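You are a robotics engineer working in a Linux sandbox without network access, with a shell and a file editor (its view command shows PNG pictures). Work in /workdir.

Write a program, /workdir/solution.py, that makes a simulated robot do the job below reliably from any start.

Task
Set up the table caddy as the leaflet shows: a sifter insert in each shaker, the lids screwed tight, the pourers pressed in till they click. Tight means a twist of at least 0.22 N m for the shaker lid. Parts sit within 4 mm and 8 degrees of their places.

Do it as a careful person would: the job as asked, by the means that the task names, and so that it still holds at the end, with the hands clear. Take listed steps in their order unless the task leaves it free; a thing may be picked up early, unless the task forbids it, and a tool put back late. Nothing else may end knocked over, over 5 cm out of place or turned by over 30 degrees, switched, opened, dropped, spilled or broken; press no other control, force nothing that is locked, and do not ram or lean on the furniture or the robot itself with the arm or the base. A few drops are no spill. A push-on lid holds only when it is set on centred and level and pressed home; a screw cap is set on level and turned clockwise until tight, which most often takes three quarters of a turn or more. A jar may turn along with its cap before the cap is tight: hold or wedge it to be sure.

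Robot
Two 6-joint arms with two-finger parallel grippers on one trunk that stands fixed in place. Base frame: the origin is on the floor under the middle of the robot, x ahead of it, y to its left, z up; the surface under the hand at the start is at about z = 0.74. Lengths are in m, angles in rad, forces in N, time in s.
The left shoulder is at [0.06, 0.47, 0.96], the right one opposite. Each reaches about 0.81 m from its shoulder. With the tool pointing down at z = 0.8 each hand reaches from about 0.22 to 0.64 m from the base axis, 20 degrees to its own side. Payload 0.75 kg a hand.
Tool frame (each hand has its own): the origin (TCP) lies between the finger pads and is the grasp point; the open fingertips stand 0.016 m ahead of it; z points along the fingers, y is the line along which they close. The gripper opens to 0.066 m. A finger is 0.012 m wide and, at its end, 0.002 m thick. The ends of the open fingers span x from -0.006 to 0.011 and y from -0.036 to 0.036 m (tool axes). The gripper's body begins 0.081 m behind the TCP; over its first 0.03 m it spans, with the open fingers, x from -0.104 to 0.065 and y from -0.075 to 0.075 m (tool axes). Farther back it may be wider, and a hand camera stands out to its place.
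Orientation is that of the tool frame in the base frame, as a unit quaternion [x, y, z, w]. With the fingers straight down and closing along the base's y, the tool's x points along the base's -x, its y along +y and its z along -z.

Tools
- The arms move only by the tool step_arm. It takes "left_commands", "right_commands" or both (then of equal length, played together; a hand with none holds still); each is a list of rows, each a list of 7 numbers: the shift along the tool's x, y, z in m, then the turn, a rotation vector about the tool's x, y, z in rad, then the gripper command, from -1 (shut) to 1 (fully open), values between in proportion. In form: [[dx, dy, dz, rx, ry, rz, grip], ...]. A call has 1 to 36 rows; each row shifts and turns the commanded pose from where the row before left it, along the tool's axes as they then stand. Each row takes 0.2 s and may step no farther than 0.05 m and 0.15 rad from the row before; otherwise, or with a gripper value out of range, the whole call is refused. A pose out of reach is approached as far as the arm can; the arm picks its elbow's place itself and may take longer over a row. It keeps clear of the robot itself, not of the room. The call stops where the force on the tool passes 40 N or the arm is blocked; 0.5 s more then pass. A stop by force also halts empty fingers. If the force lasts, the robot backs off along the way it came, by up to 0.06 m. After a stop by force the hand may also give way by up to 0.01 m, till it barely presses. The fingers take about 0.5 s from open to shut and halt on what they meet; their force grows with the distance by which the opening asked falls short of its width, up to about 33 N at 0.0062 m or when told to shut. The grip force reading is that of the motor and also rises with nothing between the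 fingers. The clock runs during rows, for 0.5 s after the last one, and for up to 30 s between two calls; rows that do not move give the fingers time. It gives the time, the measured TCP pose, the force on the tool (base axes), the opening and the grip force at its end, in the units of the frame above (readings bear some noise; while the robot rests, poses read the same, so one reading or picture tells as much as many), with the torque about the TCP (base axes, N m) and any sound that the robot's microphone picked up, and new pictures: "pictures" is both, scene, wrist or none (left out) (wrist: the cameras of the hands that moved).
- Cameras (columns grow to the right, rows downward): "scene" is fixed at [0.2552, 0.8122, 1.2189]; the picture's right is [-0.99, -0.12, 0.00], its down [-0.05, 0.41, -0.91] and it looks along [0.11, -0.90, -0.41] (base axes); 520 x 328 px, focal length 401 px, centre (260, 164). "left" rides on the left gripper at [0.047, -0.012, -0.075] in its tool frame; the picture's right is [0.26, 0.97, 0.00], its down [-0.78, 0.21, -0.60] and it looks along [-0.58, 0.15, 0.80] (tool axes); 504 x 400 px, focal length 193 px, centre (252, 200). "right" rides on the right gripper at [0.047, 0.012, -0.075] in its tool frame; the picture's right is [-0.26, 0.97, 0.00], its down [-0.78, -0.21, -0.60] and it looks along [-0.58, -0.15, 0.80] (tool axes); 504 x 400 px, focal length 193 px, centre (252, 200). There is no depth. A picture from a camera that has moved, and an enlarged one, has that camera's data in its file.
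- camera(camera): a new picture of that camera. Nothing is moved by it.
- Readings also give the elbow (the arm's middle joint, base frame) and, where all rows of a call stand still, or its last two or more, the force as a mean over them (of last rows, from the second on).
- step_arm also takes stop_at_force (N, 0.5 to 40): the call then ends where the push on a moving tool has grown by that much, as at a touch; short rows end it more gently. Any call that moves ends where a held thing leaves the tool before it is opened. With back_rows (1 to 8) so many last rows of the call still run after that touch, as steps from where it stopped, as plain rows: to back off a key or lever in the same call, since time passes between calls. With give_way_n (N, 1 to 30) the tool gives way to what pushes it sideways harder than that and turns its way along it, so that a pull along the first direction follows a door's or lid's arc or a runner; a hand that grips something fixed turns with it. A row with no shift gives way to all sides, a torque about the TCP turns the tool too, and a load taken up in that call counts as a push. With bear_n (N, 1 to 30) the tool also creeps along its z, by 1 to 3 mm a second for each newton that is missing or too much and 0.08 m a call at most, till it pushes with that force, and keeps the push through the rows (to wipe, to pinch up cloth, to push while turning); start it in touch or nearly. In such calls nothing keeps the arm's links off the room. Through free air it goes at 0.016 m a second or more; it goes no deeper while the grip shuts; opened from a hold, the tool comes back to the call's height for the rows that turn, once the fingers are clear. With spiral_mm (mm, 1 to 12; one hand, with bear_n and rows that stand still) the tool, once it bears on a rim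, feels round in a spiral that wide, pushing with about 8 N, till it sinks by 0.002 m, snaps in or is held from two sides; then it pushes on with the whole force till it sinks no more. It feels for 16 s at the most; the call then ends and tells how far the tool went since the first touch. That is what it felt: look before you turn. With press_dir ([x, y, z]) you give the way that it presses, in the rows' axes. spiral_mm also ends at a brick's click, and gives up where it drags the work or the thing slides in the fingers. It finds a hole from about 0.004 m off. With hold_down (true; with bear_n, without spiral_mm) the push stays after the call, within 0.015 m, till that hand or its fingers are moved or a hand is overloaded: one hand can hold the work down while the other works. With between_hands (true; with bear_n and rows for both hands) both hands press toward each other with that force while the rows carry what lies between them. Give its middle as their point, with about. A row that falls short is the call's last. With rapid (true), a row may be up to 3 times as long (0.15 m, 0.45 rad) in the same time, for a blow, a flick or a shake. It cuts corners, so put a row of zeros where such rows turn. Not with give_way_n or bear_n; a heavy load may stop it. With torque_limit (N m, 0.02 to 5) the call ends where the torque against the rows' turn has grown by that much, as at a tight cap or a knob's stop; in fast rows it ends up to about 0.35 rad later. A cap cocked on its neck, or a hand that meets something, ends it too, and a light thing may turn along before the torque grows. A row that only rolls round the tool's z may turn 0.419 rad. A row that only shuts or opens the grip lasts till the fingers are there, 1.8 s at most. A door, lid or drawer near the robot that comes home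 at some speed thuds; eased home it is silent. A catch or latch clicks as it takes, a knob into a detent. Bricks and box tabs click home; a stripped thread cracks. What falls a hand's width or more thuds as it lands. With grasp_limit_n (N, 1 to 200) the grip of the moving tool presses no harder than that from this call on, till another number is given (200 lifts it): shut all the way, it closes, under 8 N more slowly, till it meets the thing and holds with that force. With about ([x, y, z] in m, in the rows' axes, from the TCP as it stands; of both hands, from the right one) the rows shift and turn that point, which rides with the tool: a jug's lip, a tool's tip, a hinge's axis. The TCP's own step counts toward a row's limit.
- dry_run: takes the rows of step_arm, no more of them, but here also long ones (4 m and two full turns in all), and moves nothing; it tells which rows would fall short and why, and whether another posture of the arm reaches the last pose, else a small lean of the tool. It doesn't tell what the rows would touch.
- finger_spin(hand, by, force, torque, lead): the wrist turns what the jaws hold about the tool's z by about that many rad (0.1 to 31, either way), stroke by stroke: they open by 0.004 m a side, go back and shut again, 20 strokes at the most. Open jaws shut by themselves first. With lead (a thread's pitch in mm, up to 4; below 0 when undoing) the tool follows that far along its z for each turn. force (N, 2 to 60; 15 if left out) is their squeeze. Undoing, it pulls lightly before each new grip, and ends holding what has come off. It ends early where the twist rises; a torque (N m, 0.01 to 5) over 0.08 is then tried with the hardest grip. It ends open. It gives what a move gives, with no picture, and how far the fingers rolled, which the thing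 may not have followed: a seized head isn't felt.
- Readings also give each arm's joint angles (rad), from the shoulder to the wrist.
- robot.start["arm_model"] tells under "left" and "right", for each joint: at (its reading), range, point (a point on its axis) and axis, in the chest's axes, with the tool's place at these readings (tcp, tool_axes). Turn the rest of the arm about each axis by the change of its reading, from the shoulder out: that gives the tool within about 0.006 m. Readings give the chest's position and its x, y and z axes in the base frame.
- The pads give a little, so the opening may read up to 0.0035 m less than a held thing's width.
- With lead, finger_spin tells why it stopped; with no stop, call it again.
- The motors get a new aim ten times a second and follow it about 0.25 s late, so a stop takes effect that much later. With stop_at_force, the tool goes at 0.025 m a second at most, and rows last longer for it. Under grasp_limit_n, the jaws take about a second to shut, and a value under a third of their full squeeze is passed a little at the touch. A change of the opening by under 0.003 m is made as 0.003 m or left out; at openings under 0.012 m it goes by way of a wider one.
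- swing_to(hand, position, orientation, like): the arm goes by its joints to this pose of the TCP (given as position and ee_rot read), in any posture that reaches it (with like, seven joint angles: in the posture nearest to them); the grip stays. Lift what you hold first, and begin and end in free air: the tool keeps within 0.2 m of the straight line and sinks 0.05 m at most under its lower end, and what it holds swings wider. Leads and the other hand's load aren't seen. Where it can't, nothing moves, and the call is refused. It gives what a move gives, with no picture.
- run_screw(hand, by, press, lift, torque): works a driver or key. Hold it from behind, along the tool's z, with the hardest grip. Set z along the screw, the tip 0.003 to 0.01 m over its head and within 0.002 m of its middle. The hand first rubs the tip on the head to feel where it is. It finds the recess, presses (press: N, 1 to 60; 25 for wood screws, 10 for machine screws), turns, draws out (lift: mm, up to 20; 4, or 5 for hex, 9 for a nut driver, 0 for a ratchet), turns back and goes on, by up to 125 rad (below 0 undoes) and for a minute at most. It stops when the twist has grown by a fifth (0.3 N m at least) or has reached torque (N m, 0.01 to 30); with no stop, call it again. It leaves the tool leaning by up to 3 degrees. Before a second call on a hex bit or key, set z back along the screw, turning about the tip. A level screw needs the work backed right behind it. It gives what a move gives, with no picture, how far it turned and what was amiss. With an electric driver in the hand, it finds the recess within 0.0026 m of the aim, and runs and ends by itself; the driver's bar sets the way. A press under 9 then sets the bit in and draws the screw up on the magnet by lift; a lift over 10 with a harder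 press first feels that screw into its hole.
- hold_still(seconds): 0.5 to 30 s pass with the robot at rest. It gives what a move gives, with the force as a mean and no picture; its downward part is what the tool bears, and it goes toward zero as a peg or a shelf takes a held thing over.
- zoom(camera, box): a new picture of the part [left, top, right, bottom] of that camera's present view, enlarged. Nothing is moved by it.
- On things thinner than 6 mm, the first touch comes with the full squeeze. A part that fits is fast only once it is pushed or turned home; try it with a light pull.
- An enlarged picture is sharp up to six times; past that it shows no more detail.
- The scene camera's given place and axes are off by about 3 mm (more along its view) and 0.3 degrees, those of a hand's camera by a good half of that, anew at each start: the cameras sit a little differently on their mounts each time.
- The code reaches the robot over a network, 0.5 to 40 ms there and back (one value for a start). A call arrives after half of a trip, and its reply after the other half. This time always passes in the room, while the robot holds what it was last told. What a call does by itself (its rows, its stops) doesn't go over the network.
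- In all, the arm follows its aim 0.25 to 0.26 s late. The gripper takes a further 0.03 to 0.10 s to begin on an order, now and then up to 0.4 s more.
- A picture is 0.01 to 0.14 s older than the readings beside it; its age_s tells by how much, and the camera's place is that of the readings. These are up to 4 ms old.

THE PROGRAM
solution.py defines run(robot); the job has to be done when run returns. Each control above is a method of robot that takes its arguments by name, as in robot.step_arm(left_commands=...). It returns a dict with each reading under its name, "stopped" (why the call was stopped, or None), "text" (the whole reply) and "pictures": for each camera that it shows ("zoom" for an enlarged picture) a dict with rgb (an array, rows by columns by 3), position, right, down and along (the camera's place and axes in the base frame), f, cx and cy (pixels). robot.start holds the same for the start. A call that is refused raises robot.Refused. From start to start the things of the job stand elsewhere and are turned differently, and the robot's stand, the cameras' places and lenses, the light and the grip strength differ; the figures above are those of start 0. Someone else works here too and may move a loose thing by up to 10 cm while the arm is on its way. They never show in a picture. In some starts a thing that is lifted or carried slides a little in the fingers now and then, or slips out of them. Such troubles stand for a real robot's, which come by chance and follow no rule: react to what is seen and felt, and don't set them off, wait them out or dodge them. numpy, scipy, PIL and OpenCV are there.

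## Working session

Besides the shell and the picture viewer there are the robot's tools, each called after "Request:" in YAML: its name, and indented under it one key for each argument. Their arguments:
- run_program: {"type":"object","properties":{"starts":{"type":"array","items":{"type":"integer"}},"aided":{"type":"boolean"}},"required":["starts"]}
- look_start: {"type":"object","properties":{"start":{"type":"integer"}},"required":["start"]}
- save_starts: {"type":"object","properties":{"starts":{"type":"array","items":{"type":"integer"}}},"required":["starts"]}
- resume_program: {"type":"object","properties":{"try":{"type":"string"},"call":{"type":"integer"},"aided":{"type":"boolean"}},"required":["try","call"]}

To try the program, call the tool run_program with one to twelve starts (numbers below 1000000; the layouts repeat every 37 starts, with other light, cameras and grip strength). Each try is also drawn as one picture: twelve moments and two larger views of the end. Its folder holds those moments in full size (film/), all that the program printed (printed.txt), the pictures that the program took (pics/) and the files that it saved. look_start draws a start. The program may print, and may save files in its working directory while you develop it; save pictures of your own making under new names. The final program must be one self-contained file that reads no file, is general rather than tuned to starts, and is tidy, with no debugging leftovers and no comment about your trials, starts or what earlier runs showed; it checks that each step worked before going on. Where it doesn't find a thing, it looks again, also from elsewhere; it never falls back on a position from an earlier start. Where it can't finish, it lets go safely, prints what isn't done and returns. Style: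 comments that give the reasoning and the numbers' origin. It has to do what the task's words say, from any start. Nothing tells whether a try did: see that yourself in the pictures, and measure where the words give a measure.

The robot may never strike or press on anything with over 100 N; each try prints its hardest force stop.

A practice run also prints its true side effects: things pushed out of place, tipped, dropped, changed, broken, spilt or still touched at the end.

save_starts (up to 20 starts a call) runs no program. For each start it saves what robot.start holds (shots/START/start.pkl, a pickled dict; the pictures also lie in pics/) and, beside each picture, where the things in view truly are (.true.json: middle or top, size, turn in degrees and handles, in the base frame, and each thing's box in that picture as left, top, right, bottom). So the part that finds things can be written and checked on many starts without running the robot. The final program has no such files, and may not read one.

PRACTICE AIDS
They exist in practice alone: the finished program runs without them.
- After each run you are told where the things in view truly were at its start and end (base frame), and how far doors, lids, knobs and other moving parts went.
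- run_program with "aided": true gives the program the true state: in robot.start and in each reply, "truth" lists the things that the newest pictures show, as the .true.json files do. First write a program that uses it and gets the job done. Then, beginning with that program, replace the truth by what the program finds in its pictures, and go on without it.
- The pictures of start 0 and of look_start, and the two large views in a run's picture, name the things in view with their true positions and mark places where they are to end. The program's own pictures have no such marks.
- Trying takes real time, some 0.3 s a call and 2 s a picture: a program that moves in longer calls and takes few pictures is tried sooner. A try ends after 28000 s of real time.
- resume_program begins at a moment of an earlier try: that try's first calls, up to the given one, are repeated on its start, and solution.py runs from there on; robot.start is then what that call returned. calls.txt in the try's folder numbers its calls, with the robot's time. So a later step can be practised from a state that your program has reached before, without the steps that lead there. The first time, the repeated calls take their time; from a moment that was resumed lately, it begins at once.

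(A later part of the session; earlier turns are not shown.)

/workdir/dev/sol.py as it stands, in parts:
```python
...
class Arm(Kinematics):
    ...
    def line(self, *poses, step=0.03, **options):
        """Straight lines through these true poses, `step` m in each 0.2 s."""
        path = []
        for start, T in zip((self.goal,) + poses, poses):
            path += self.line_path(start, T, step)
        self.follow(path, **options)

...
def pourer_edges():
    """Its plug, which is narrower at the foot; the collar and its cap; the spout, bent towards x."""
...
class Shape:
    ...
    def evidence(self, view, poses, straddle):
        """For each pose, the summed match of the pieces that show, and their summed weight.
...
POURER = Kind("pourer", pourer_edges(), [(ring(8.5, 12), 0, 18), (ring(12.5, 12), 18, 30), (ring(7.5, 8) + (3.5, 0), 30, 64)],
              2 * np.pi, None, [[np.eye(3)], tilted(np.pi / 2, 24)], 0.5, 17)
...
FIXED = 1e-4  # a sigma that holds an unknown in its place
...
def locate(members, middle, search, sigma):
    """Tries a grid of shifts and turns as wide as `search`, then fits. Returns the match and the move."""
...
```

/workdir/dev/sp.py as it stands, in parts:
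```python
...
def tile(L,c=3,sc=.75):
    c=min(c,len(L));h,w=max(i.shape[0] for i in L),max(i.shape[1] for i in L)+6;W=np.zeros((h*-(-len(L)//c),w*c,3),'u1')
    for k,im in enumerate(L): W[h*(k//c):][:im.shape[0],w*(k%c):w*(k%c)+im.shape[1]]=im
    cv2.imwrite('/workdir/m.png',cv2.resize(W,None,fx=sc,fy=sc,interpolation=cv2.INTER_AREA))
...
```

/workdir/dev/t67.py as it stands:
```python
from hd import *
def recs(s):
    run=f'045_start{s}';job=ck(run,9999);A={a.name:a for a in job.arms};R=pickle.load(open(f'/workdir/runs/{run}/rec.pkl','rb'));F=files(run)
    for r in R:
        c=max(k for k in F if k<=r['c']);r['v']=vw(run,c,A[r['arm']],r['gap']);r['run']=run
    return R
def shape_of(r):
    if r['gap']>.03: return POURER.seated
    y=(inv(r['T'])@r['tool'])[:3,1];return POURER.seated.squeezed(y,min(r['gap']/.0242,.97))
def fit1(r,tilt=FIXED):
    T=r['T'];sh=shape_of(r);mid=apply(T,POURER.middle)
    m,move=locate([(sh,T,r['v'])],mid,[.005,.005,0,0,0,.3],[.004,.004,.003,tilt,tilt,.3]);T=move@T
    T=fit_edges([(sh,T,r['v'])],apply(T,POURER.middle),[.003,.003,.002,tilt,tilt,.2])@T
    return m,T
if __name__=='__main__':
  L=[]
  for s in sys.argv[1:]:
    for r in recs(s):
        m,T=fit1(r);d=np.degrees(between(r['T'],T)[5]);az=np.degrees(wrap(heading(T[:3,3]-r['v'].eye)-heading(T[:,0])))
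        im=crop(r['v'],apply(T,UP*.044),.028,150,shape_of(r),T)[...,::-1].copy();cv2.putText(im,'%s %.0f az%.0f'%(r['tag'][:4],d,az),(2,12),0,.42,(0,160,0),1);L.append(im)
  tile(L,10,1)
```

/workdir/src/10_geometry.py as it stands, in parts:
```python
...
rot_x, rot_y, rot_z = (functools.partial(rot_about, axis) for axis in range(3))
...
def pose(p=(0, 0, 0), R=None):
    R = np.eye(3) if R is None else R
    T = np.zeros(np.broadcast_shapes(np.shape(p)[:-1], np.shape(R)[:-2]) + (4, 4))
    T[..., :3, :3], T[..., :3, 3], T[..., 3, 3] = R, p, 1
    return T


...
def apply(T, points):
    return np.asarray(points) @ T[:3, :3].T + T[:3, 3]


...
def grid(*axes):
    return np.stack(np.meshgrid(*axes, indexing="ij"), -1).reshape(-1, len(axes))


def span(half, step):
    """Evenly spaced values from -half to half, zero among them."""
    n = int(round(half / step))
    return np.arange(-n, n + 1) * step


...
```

```bash
cd /workdir && export OMP_NUM_THREADS=1 OPENBLAS_NUM_THREADS=1 && cat src/50_shapes.py src/55_kinds.py | sed -n 1,353p; cd dev; python3 t67.py 149 154
```

```text
# ---------------------------------------------------------------- the parts' shapes
# A shape is a list of short edge pieces. Its frame lies in the middle of its foot, z up.
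# Measures are in mm here, taken from close pictures of the parts.

def ring(radius, count=20):
    a = np.arange(count) * 2 * np.pi / count
    return np.c_[np.cos(a), np.sin(a)] * radius * 2 / (1 + np.cos(np.pi / count))


def square(half, corner):
    """A square with rounded corners."""
    return np.array([(half - corner) * np.sqrt(2) * compass((k + 0.5) * np.pi / 2)[:2]
                     + corner * compass((k + j / 2) * np.pi / 2)[:2] for k in range(4) for j in range(3)])


def edge(a, b, normal, outward, paint, weight, beyond=None):
    """Pieces of about 9 mm. A face's edge shows while the face does; the edge between two
    faces of a round wall (`beyond` is the second) shows where it is the wall's outline."""
    count = max(1, int(round(norm(b - a) / 9)))
    return [(a + (b - a) * (k + 0.5) / count, unit(b - a), normal, outward,
             np.zeros(3) if beyond is None else beyond, paint, weight * norm(b - a) / count)
            for k in range(count)]


def face(corners, paint, weight=1.0, hole=False):
    """A flat face or a mark on one; its corners go anticlockwise seen from outside."""
    corners = np.array(corners, float)
    following = np.roll(corners, -1, 0)
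    normal = unit(np.cross(corners, following).sum(0))
    return sum((edge(a, b, normal, np.cross(unit(b - a), normal) * (-1 if hole else 1), paint, weight)
                for a, b in zip(corners, following)), [])


def level(outline, z):
    return np.c_[outline, np.full(len(outline), z)]


def wall(low, high, paint, weight=1.0, rims=(True, True)):
    """The wall between two outlines."""
    along = unit(np.roll(low, -1, 0) - low)
    normals = unit(np.cross(along, high - low))
    pieces = []
    for k, n in enumerate(normals):
        j, rise = (k + 1) % len(low), np.cross(n, along[k])
        pieces += edge(low[k], high[k], n, unit(n + normals[k - 1]), paint, weight, normals[k - 1])
        if rims[0]:
            pieces += edge(low[k], low[j], n, -rise, paint, weight)
        if rims[1]:
            pieces += edge(high[k], high[j], n, rise, paint, weight)
    return pieces


def block(outline, z0, z1, paint, top=None, weight=1.0):
    low, high = level(outline, z0), level(outline, z1)
    return (wall(low, high, paint, weight, (True, False)) + face(high, top or paint, weight)
            + face(low[::-1], paint, weight))


def marks(left, right, low, high, distance, sides, paint, weight):
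    """The same oblong mark on several upright sides, the first of them facing along y."""
    corners = np.array([[distance, left, low], [distance, right, low], [distance, right, high], [distance, left, high]])
    return sum((face(corners @ rot_z(np.pi / 2 + 2 * np.pi * k / sides).T, paint, weight) for k in range(sides)), [])


def tube(radius, z0, z1, paint, weight=1.0, rims=(False, False), count=20):
    return wall(level(ring(radius, count), z0), level(ring(radius, count), z1), paint, weight, rims)


def disc(radius, z, paint, weight=1.0, hole=False, at=(0, 0), count=20):
    return face(level(ring(radius, count) + at, z), paint, weight, hole)


def skyline(radius, z, paint, weight=1.0):
    """The top rim of a round wall, where it is the part's outline."""
    corners = level(ring(radius), z)
    return sum((edge(a, b, n, unit(n + UP), paint, weight, UP) for a, b in zip(corners, np.roll(corners, -1, 0))
                for n in [np.cross(unit(b - a), UP)]), [])


def bottle_edges(label, contents, label_z, inner, filled, neck_z, height, neck, bore):
    return (marks(-15.3, 15.3, label_z - 8.1, label_z + 8.1, 22.6, 4, label, 2.0)
            + block(square(inner, 3.5), 3, filled, contents, weight=0.7)
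            + tube(neck, neck_z, height, "glass", 0.3)
            + disc(neck, height, "glass", 0.3) + disc(bore, height, "glass", 0.3, True))


def insert_edges():
    return (tube(18, 7, 12.2, "white", 0.3, (True, False)) + disc(18.2, 12.5, "white", 0.5) + skyline(18.1, 12.6, "white")
            + disc(2.4, 12.5, "black", 4.0, count=6)
            + tube(14.7, 0, 3, "white", 0.4, (True, False)) + face(level(ring(15), 0)[::-1], "white", 0.5))


def lid_edges():
    return (tube(22.5, 0.5, 19, "black", 1.0, (True, False)) + disc(22.3, 19.6, "lid top")
            + face(level(ring(22.5), 0.5)[::-1], "black"))


def pot_edges():
    return (tube(15, 0, 42.5, "mirror", 0.5, (True, False)) + disc(14.8, 43, "steel")
            + face(level(ring(14.8), 0)[::-1], "mirror")
            + tube(11, 46, 61, "picks", 1.0, (True, True), 12))


SHEET = np.array([(28, 1), (-28, 1), (-28, -1), (28, -1)])


def card_edges():
    """The sheet above its holder, its red band, and the stem and the bar of its number."""
    return (wall(level(SHEET, 15), level(SHEET, 100), "mirror", 0.7, (False, False)) + face(level(SHEET, 100), "paper", 0.5)
            + marks(-28, 28, 93.2, 100, 1, 2, "red", 1.0)
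            + marks(3.3, 11.5, 29.5, 72, 1, 2, "red", 1.0) + marks(-15.5, 15.5, 37, 43.5, 1, 2, "red", 1.0))


def pourer_edges():
    """Its plug, which is narrower at the foot; the collar and its cap; the spout, bent towards x."""
    knee, tip = (level(ring(radius, 8), 0) @ rot_y(bend).T + at
                 for radius, bend, at in [(3.5, 0.25, (0, 0, 47.7)), (2.5, 0.5, (8.2, 0, 63.7))])
    return (wall(level(ring(6.1, 12), 1), level(ring(8.1, 12), 5.6), "black", 1.0, (True, False))
            + tube(8.1, 5.6, 13, "black", count=12) + face(level(ring(6.1, 12), 1)[::-1], "black", 0.5)
            + tube(12.5, 18, 26.5, "black", 1.0, (True, False)) + disc(12.5, 27.5, "black")
            + face(level(ring(12.5), 18)[::-1], "black", 0.5)
            + disc(8.2, 30.2, "steel", count=12)
            + wall(level(ring(4.5, 8), 32), knee, "mirror", 0.5, (False, False))
            + wall(knee, tip, "mirror", 0.5, (False, False)) + face(tip, "mirror"))


def caddy_edges():
    """The rim of its top and of each pocket."""
    def oblong(x, y, length, width):
        return level((np.array([(-1, -1), (1, -1), (1, 1), (-1, 1)]) * (length / 2, width / 2) + (x, y)) * 1000, 0)
    return face(oblong(0, 0, *CADDY_SIZE), "rim", 0.5) + sum((face(oblong(*p), "wood", hole=True) for p in PLACES.values()), [])


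def on_leaflet(left, right, low, high):
    """An oblong on the leaflet, which leans back by 30 degrees; x points away from its reader."""
    return np.array([(v / 2, -u, v * 0.866) for u, v in [(left, low), (right, low), (right, high), (left, high)]])


def leaflet_edges():
    """The sheet, and its dark plan of the caddy."""
    return face(on_leaflet(-212, 212, 3, 303), "paper", 0.3)[::3] + face(on_leaflet(38, 162, 15, 83), "brown")[::2]


# Each paint as close pictures show it: its hue in degrees (the heading of the first two
# `tones`), how widely that strays, the least and the most saturation, and whether it is darker
# (-1) or lighter (1) than what lies beside it. Glare pales a colour and the board tinges it.
PAINTS = {
    "red": (15, 0.2, 0.3, 3, -1), "flakes": (45, 0.25, 0.15, 3, 0), "red oil": (25, 0.3, 0.08, 3, 0),
    "green": (116, 0.16, 0.25, 3, -1), "oregano": (105, 0.16, 0.1, 3, 0), "olive": (93, 0.1, 0.08, 3, 0),
    "yellow": (77, 0.1, 0.42, 3, -1), "cheese": (85, 0.16, 0.06, 0.5, 0),
    "blue": (230, 0.16, 0.12, 3, -1), "salt": (76, 0.16, -0.15, 0.17, 0),
    "purple": (-29, 0.3, 0.12, 3, -1), "vinegar": (70, 0.16, -0.1, 0.4, 0),
    "white": (56, 0.16, -0.15, 0.16, 1), "black": (62, 0.16, -0.15, 0.6, -1),
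    "lid top": (68, 0.16, -0.15, 0.17, 0), "steel": (62, 0.16, -0.15, 0.2, 1),
    "mirror": (70, 0.16, -0.15, 0.7, 0), "picks": (66, 0.1, 0.1, 0.7, 0),
    "paper": (40, 0.16, -0.15, 0.25, 0), "glass": (90, 0.16, -0.3, 0.6, 0),
    "brown": (42, 0.25, 0.05, 3, -1), "wood": (42, 0.25, 0.05, 3, 1), "rim": (42, 0.25, 0.05, 3, 0),
}


def paint_table(paints):
    hue, *rest = np.float32([PAINTS[p] for p in paints]).T
    return np.array([np.cos(np.radians(hue)), np.sin(np.radians(hue)), *rest])


def likeness(colours, c, s, strays, least, most):
    """From 0 to 1: how well colours match a paint, whose hue has this cosine and sine."""
    along = colours[..., 0] * c + colours[..., 1] * s
    across = (colours[..., 1] * c - colours[..., 0] * s) / (0.035 + strays * abs(along))
    return np.clip(np.minimum(along - least, most - along) * 10 + 0.5, 0, 1) * np.exp(-0.5 * across ** 2)


class Shape:
    def __init__(self, pieces):
        points, along, normal, outward, beyond, paints, weight = zip(*pieces)
        self.along, self.normal, self.outward, self.beyond = np.float32([along, normal, outward, beyond])
        self.points, self.weight = np.float32(points) / 1000, np.float32(weight) / 1000
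        self.paints = np.array(paints)
        self.looks, self.tone = np.split(paint_table(paints), [5])
        self.tone = self.tone[0]
        self.outline = self.beyond.any(1)
        self.middle = (self.points.min(0) + self.points.max(0)) / 2

    def squeezed(self, way, share):
        twin = copy.copy(self)
        twin.points = np.float32(self.points - np.outer(self.points @ way, way) * (1 - share))
        return twin

    def showing(self, eyes):
        """How plainly each piece shows from these places (n, 3) in the shape's frame."""
        facing = eyes @ self.normal.T - (self.points * self.normal).sum(1)
        turns_away = facing * (eyes @ self.beyond.T - (self.points * self.beyond).sum(1)) < 0
        facing /= norm(eyes - self.middle)[:, None]
        return np.where(self.outline, turns_away, np.clip((facing - 0.1) * 2.5, 0, 1))

    def evidence(self, view, poses, straddle):
        """For each pose, the summed match of the pieces that show, and their summed weight.

        A piece matches where its paint lies `straddle` m inside it and another colour outside."""
        local = np.float32(inv(view.T)) @ poses
        weight = self.showing(-np.einsum("kji,kj->ki", local[:, :3, :3], local[:, :3, 3])) * self.weight
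        shown = np.flatnonzero(weight)
        k, n = np.divmod(shown, len(self.weight))
        ends = []  # pixels as complex numbers
        for s in (0, straddle):
            points = np.vstack([(self.points + np.float32(s) * self.outward).T, np.ones_like(self.weight)])
            x, y, z = ((local[:, axis] @ points).take(shown) for axis in range(3))
            ends.append((x + 1j * y) * (np.float32(view.f) / np.maximum(z, 1e-4)) + complex(*view.centre))
        across = ends[1] - ends[0]
        across *= np.maximum(1.7 / (abs(across) + 1e-6), 1)  # a picture blurs an edge over 3 pixels
        sides = [uv.view(np.float32).reshape(-1, 2) for uv in (ends[0] - across, ends[0] + across)]
        weight = weight.take(shown) * sample(view.free, sides[0], True) * sample(view.free, sides[1], True)
        inside, outside = map(view.colours, sides)
        step, tone = inside - outside, self.tone[n]
        contrast = np.hypot(step[:, 0], step[:, 1]) + np.where(tone, tone * step[:, 2], abs(step[:, 2]))
        match = likeness(inside, *self.looks.take(n, 1)) * np.clip(contrast * 4 - 0.15, 0, 1)
        return np.bincount(k, weight * match, len(poses)), np.bincount(k, weight, len(poses))

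    def match(self, views, poses, straddle, count=8):
        """From 0 to 1: how well the sharpest few views show this shape at each pose."""
        middles, poses = poses[:, :3, :3] @ self.middle + poses[:, :3, 3], np.float32(poses)
        cells, cell_of = np.unique(np.round(middles / 0.015) @ [1, 1j, 1e-3], return_index=True, return_inverse=True)[1:]
        best = sharpest(views, middles[cells], count)
        good, seen = np.zeros(len(poses)), np.full(len(poses), 0.15 * self.weight.sum())
        batch = 200000 // len(self.weight)
        for view, chosen in zip(views, best):
            used = np.flatnonzero(chosen[cell_of])
            for k in range(0, len(used), batch):
                some = used[k:k + batch]
                a, b = self.evidence(view, poses[some], straddle)
                good[some] += a
                seen[some] += b
        return good / seen

    def snap(self, view, T, reach):
        """Finds the pieces within `reach` m. Returns them, their pixels, normals and the pixels' size."""
        size, R = view.pixel_size(apply(T, self.middle)), T[:3, :3].T
        n = (self.showing(apply(inv(T), view.eye)[None])[0] > 0.3) & view.sees(apply(T, self.points))
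        n &= self.paints != "picks"  # they have no sharp outline
        if reach > 0.0015:
            n &= self.paints != "glass"  # too faint to be told from other edges nearby
        if not n.any():
            return np.zeros((0, 3)), np.zeros((0, 2)), np.zeros((0, 2)), size
        uv, normal, strength = view.snap(apply(T, self.points[n]), self.outward[n] @ R, self.along[n] @ R,
                                         max(reach / size, 1.5), self.tone[n])
        ok = strength > 0.04
        return self.points[n][ok], uv[ok], normal[ok], size

    def fit(self, views, T, sigma, reaches=(0.003, 0.002, 0.001)):
        return fit_edges([(self, T, v) for v in views], apply(T, self.middle), sigma, reaches) @ T


def fit_edges(members, middle, sigma, reaches=(0.003, 0.002, 0.001), x=np.zeros(6)):
    """The one move that lays the edges of all members (shape, pose, view) on their pictures'.

    sigma tells how far they may shift and turn about `middle`; reaches, how far to look in each round."""
    def move(x):
        return nudged(pose(middle), x) @ pose(-middle)

    def residual(x):
        M = move(x)
        return np.concatenate([((v.project(apply(M @ T, p)) - uv) * normal).sum(1) * size
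                               for (_, T, v), (p, uv, normal, size) in zip(members, edges)])

    for reach in reaches:
        edges = [shape.snap(v, move(x) @ T, reach) for shape, T, v in members]
        x = robust_fit(residual, sigma, reach / 2, x)[0]
    return move(x)
# ---------------------------------------------------------------- the kinds of parts

def tilted(angle, count):
    """Tipped by an angle towards each of several headings."""
    return [rot_z(a) @ rot_y(angle) for a in np.arange(count) * 2 * np.pi / count]


def turned(period, count):
    return [rot_z(a) for a in np.arange(count) * period / count]


def sketch(edges, count=48):
    """A few pieces that stand for them all in a first, wide search."""
    edges = [e for e in edges if e[5] != "glass" and (not e[4].any() or e[4][2] == 1)]
    total = np.cumsum([e[6] for e in edges])
    picked = np.unique(np.searchsorted(total, (np.arange(count) + 0.5) / count * total[-1]))
    return [(*edges[k][:6], total[-1] / len(picked)) for k in picked]


class Kind:
    """solids: (outline, from, to) in mm, which together hold the part.
    period: the turn about z after which it is the same again; 0 for a round part.
    key: a paint that few other things have. stances: the ways it may stand or lie.
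    sure: a match that only the true part reaches; other places stay under 0.7 of it."""

    def __init__(self, name, edges, solids, period, key, stances, sure, sunk=22):
        self.name, self.period, self.key, self.stances, self.sure = name, period, key, stances, sure
        self.shape, self.sketch = Shape(edges), Shape(sketch(edges))
        # What still shows once it is in its place.
        self.seated = Shape([e for e in edges if e[0][2] > sunk])
        self.solids = [np.vstack([level(outline, z0), level(outline, z1)]) / 1000 for outline, z0, z1 in solids]
        self.hull = np.vstack(self.solids)
        # Points all over it, a centimetre or two apart.
        self.body = np.vstack([np.linspace(*np.split(s, 2), int(np.ptp(s[:, 2]) / 0.015) + 2).reshape(-1, 3)
                               for s in self.solids])
        self.height = self.hull[:, 2].max()
        self.middle = UP * self.height / 2
        self.radius = norm(self.hull - self.middle).max()

    def shapes(self, T):
        """Its shape and its sketch at such a pose. A standing pourer's plug is hidden in its holder or
        under its collar, and a lying one shows little but the outlines that a sketch leaves out."""
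        if self is POURER:
            return 2 * [self.seated if T[2, 2] > 0.9 else self.shape]
        return self.shape, self.sketch


# A bottle is square with cut corners. It stands, lies on a side, or lies on a cut corner.
BODY = np.array([(22.5, 17.5), (17.5, 22.5), (-17.5, 22.5), (-22.5, 17.5)])
BODY = np.vstack([BODY, -BODY])
BOTTLE_STANCES = [turned(np.pi / 2, 6), tilted(np.pi / 2, 24), [R @ rot_z(np.pi / 4) for R in tilted(np.pi / 2, 24)]]


def shaker(name, label, contents):
    return Kind(name, bottle_edges(label, contents, 34.2, 21.3, 51.5, 65, 78, 19, 16),
                [(BODY, 0, 60), (ring(19, 12), 60, 78)], np.pi / 2, label, BOTTLE_STANCES, 0.4)


def cruet(name, label, contents):
    return Kind(name, bottle_edges(label, contents, 63, 20.6, 79, 106, 122, 12.2, 8.7),
                [(BODY, 0, 90), (ring(19, 12), 90, 100), (ring(12.2, 12), 100, 122)], np.pi / 2, label,
                BOTTLE_STANCES, 0.4)


SHAKERS = [shaker("chilli flakes", "red", "flakes"), shaker("oregano", "green", "oregano"),
           shaker("cheese", "yellow", "cheese"), shaker("salt", "blue", "salt")]
CRUETS = [cruet("olive oil", "green", "olive"), cruet("chilli oil", "red", "red oil"),
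          cruet("vinegar", "purple", "vinegar")]
BOTTLES = SHAKERS + CRUETS
# Lids and inserts that have slid off the board lean on its edge.
INSERT = Kind("insert", insert_edges(), [(ring(15, 12), 0, 7.4), (ring(18, 12), 7.4, 13)], 0, None,
              [[np.eye(3)], tilted(0.8, 12)], 0.55, 7)
LID = Kind("lid", lid_edges(), [(ring(23, 12), 0, 20)], 0, None, [[np.eye(3)], tilted(0.53, 12)], 0.65, -1)
POT = Kind("toothpicks", pot_edges(), [(ring(15, 12), 0, 44), (ring(12, 12), 44, 62)], 0, None,
           [[np.eye(3)], tilted(np.pi / 2, 18), tilted(0.55, 8)], 0.45)
CARD = Kind("card", card_edges(), [(SHEET, 0, 100)], np.pi, None,
            [[R @ rot_x(lean) for R in turned(np.pi, 18) for lean in (0, -0.08, 0.08)]], 0.3)
POURER = Kind("pourer", pourer_edges(), [(ring(8.5, 12), 0, 18), (ring(12.5, 12), 18, 30), (ring(7.5, 8) + (3.5, 0), 30, 64)],
              2 * np.pi, None, [[np.eye(3)], tilted(np.pi / 2, 24)], 0.5, 17)
WANTED = {**dict.fromkeys(BOTTLES, 1), LID: 4, INSERT: 4, POURER: 3, CARD: 1, POT: 1}
# In the hand, a pale wall is seen from close by and mirrors the board; toothpicks hide the pot's far rim.
HELD = {INSERT: Shape(tube(18, 7.4, 12.2, "mirror", 0.7, (True, False)) + disc(18, 12.6, "white")
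                      + skyline(18.1, 12.6, "mirror", 0.7) + tube(15, 0.5, 7.4, "mirror", 0.7, (True, False))),
        POT: Shape(tube(15, 0, 42.5, "mirror", 1.0, (True, True)))}
CADDY, LEAFLET = Shape(caddy_edges()), Shape(leaflet_edges())
```

View /workdir/m.png

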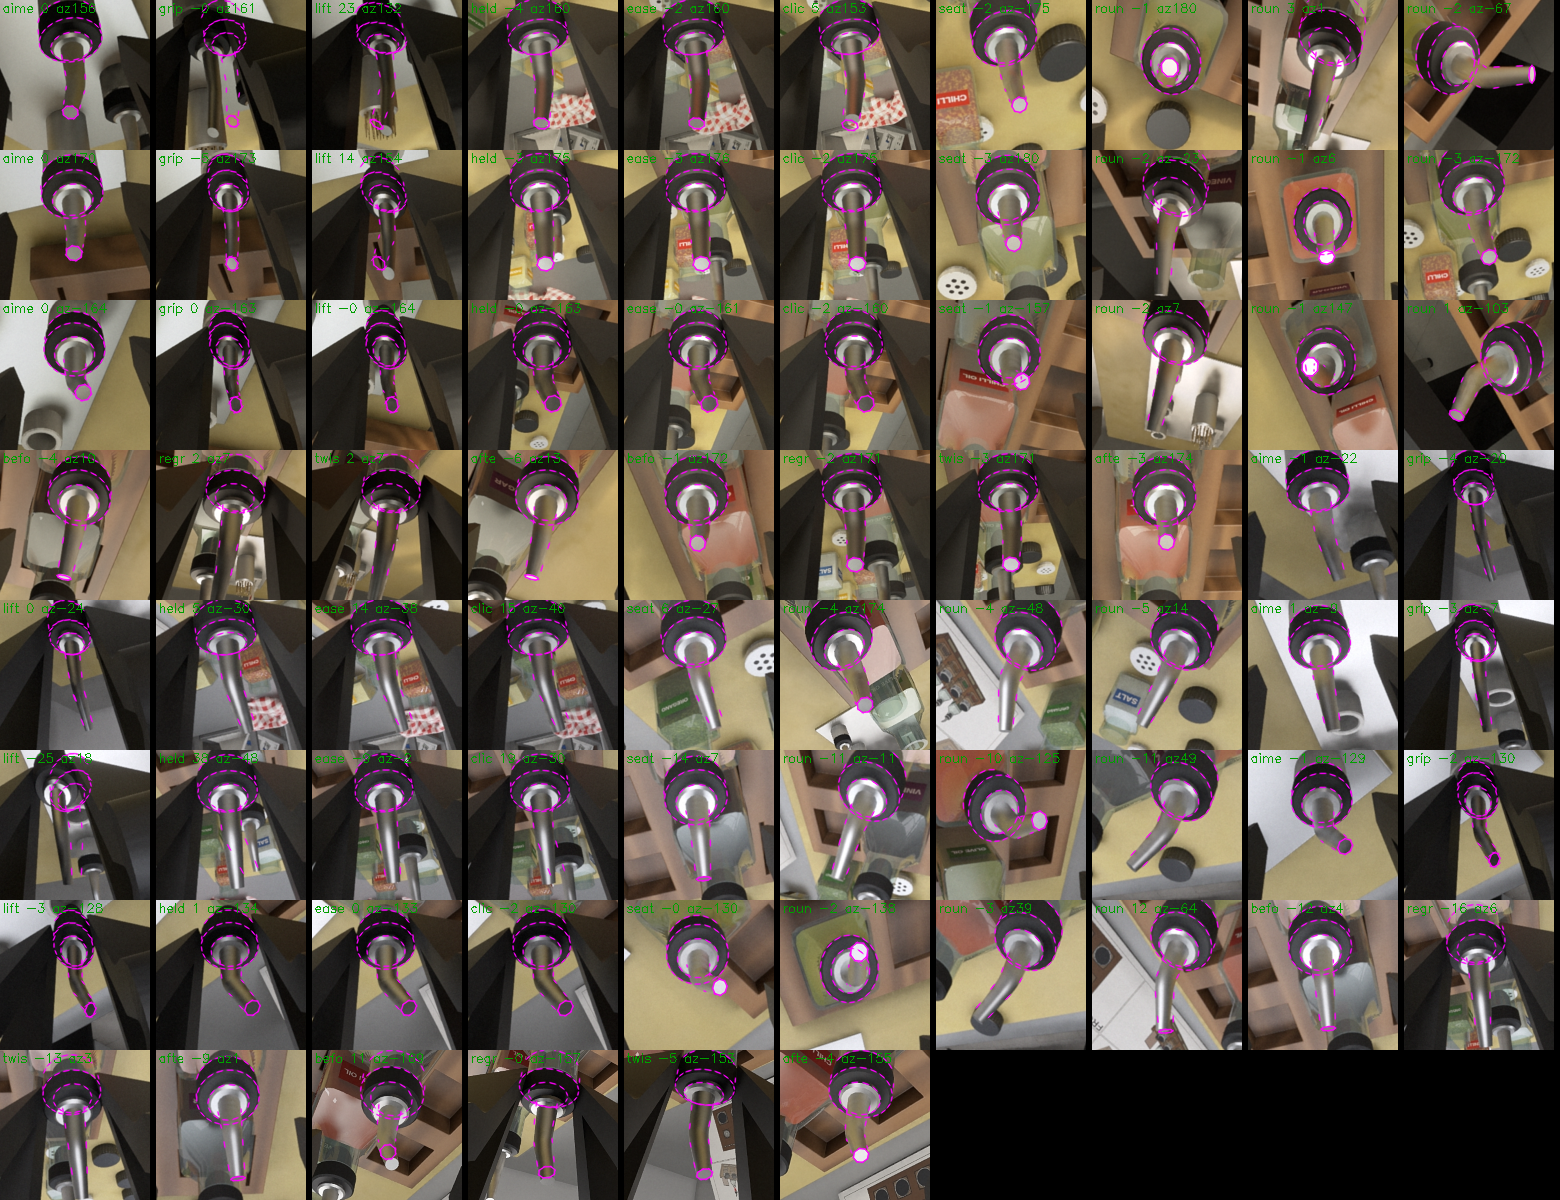

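```bash
cd /workdir/dev && export OMP_NUM_THREADS=1 OPENBLAS_NUM_THREADS=1 && cat > t69.py <<'EOF'
from t67 import *
import matplotlib; matplotlib.use('Agg'); import matplotlib.pyplot as plt
E=[e for e in pourer_edges() if e[0][2]>48]
def tipped_(paint,w): return Shape([(*e[:5],paint,e[6]*w) if not e[4].any() else e for e in E])
SH={'plain':Shape(E),'steel2':tipped_('steel',2)}
turns=span(np.pi,.05);spins=pose(R=rot_z(turns))
fig,ax=plt.subplots(6,4,figsize=(18,14));ax=ax.ravel();n=0
for s in (147,148,149,150,152,153,154,156):
    R=recs(s);W=ck(R[0]['run'],9999).world
    for i,r in enumerate(R):
        if r['tag']!='seated': continue
        V=[x['v'] for x in R[i:i+4]];T0=r['T']@pose(R=rot_z(1.5))
        P=[locate([(POURER.seated,T0,v)],apply(T0,POURER.middle),[.005,.005,0,0,0,0],[.004,.004,.003,FIXED,FIXED,FIXED])[1]@T0@pose(R=rot_z(-1.5)) for v in V]
        for nm,sh in SH.items():
            ev=np.array([sh.evidence(v,np.float32(T@spins),.0015) for T,v in zip(P,V)]).sum(0)
            ax[n].plot(np.degrees(turns),ev[0]/(ev[1]+.02),label=nm)
        ax[n].set_title(str(s));ax[n].grid();n+=1
ax[0].legend();plt.tight_layout();plt.savefig('/workdir/m.png',dpi=80)
EOF
python3 t69.py
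```

```text
Traceback (most recent call last):
  File "/workdir/dev/t69.py", line 2, in <module>
    import matplotlib; matplotlib.use('Agg'); import matplotlib.pyplot as plt
    ^^^^^^^^^^^^^^^^^
ModuleNotFoundError: No module named 'matplotlib'
```

View /workdir/m.png

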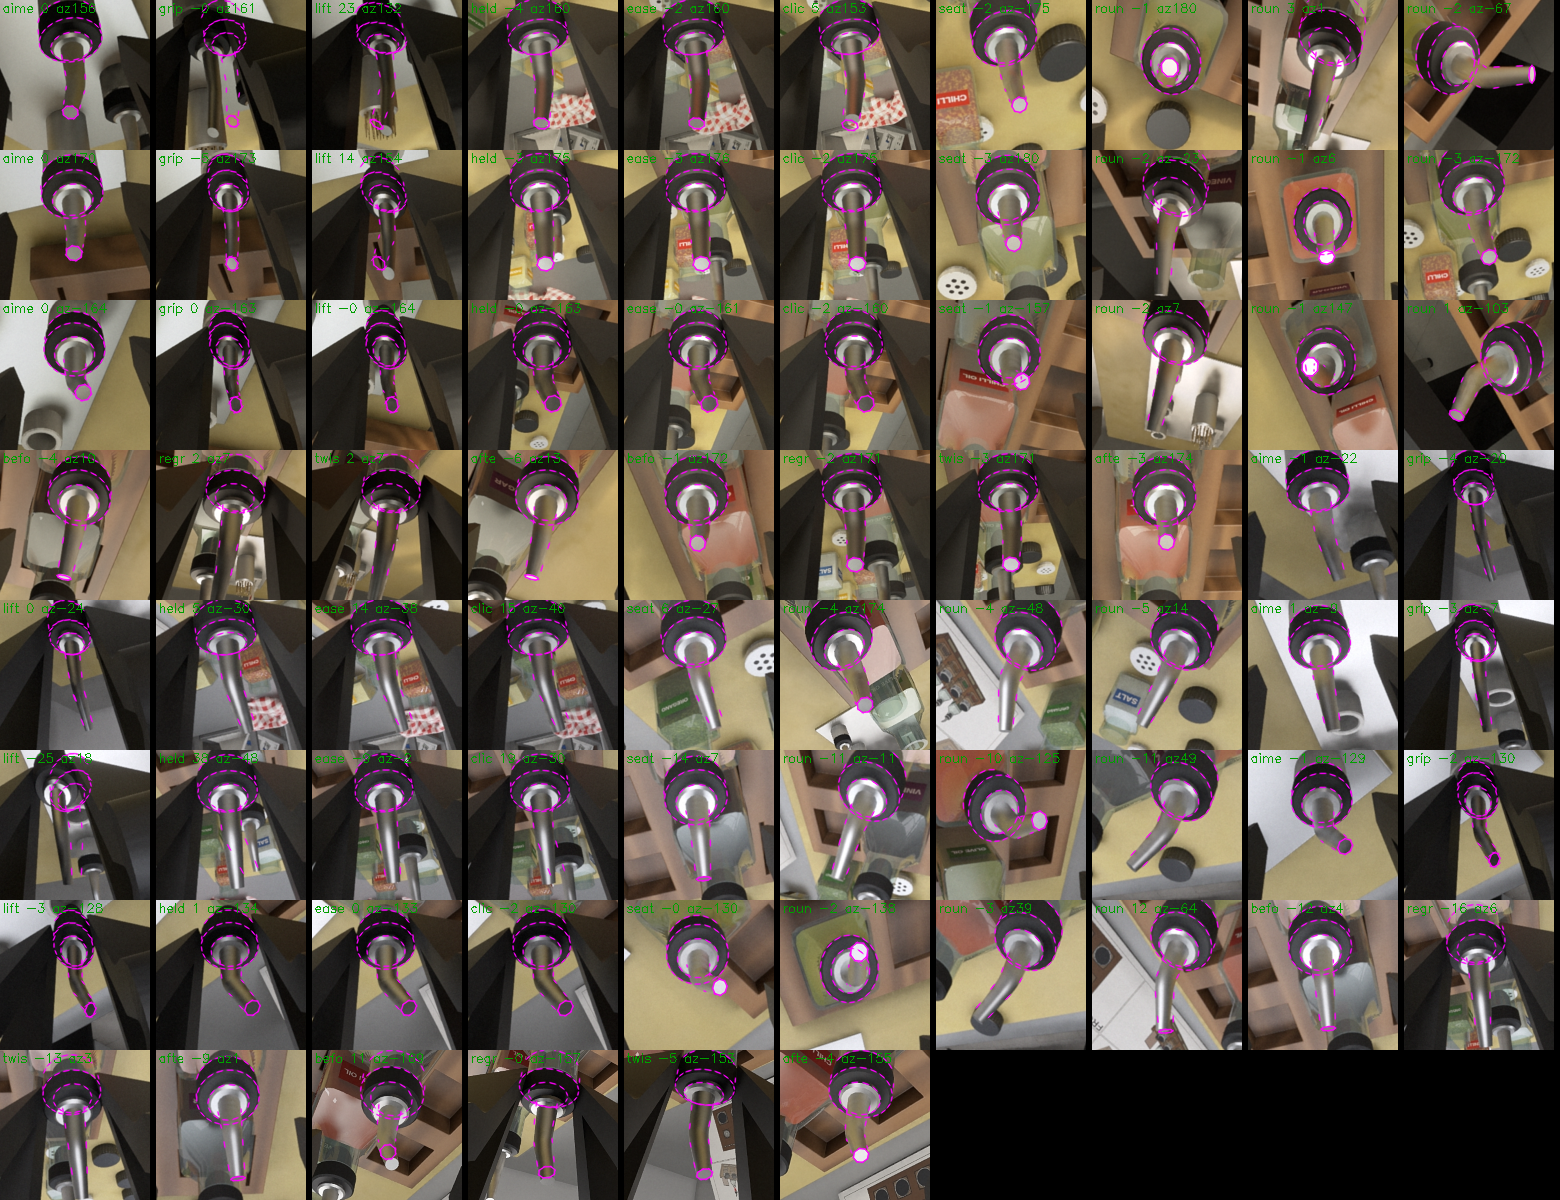

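```bash
cd /workdir/dev && export OMP_NUM_THREADS=1 OPENBLAS_NUM_THREADS=1 && cat > t69.py <<'EOF'
from t67 import *
E=[e for e in pourer_edges() if e[0][2]>48]
def tipped_(paint,w): return Shape([(*e[:5],paint,e[6]*w) if not e[4].any() else e for e in E])
SH={'plain':Shape(E),'steel2':tipped_('steel',2)}
turns=span(np.pi,.05);spins=pose(R=rot_z(turns));L=[]
for s in (147,148,149,150,152,153,154,156):
    R=recs(s)
    for i,r in enumerate(R):
        if r['tag']!='seated': continue
        V=[x['v'] for x in R[i:i+4]];T0=r['T']@pose(R=rot_z(1.5))
        P=[locate([(POURER.seated,T0,v)],apply(T0,POURER.middle),[.005,.005,0,0,0,0],[.004,.004,.003,FIXED,FIXED,FIXED])[1]@T0@pose(R=rot_z(-1.5)) for v in V]
        im=np.full((130,254,3),255,np.uint8);cv2.line(im,(127,0),(127,130),(200,200,200))
        for (nm,sh),c in zip(SH.items(),[(255,0,0),(0,0,255)]):
            ev=np.array([sh.evidence(v,np.float32(T@spins),.0015) for T,v in zip(P,V)]).sum(0);y=ev[0]/(ev[1]+.02)
            cv2.polylines(im,[np.int32(np.c_[np.arange(127)*2,130-130*y])],False,c)
        cv2.putText(im,str(s),(2,12),0,.45,(0,120,0),1);L.append(im)
tile(L,4,1)
EOF
python3 t69.py
```

```text
(no output)
```

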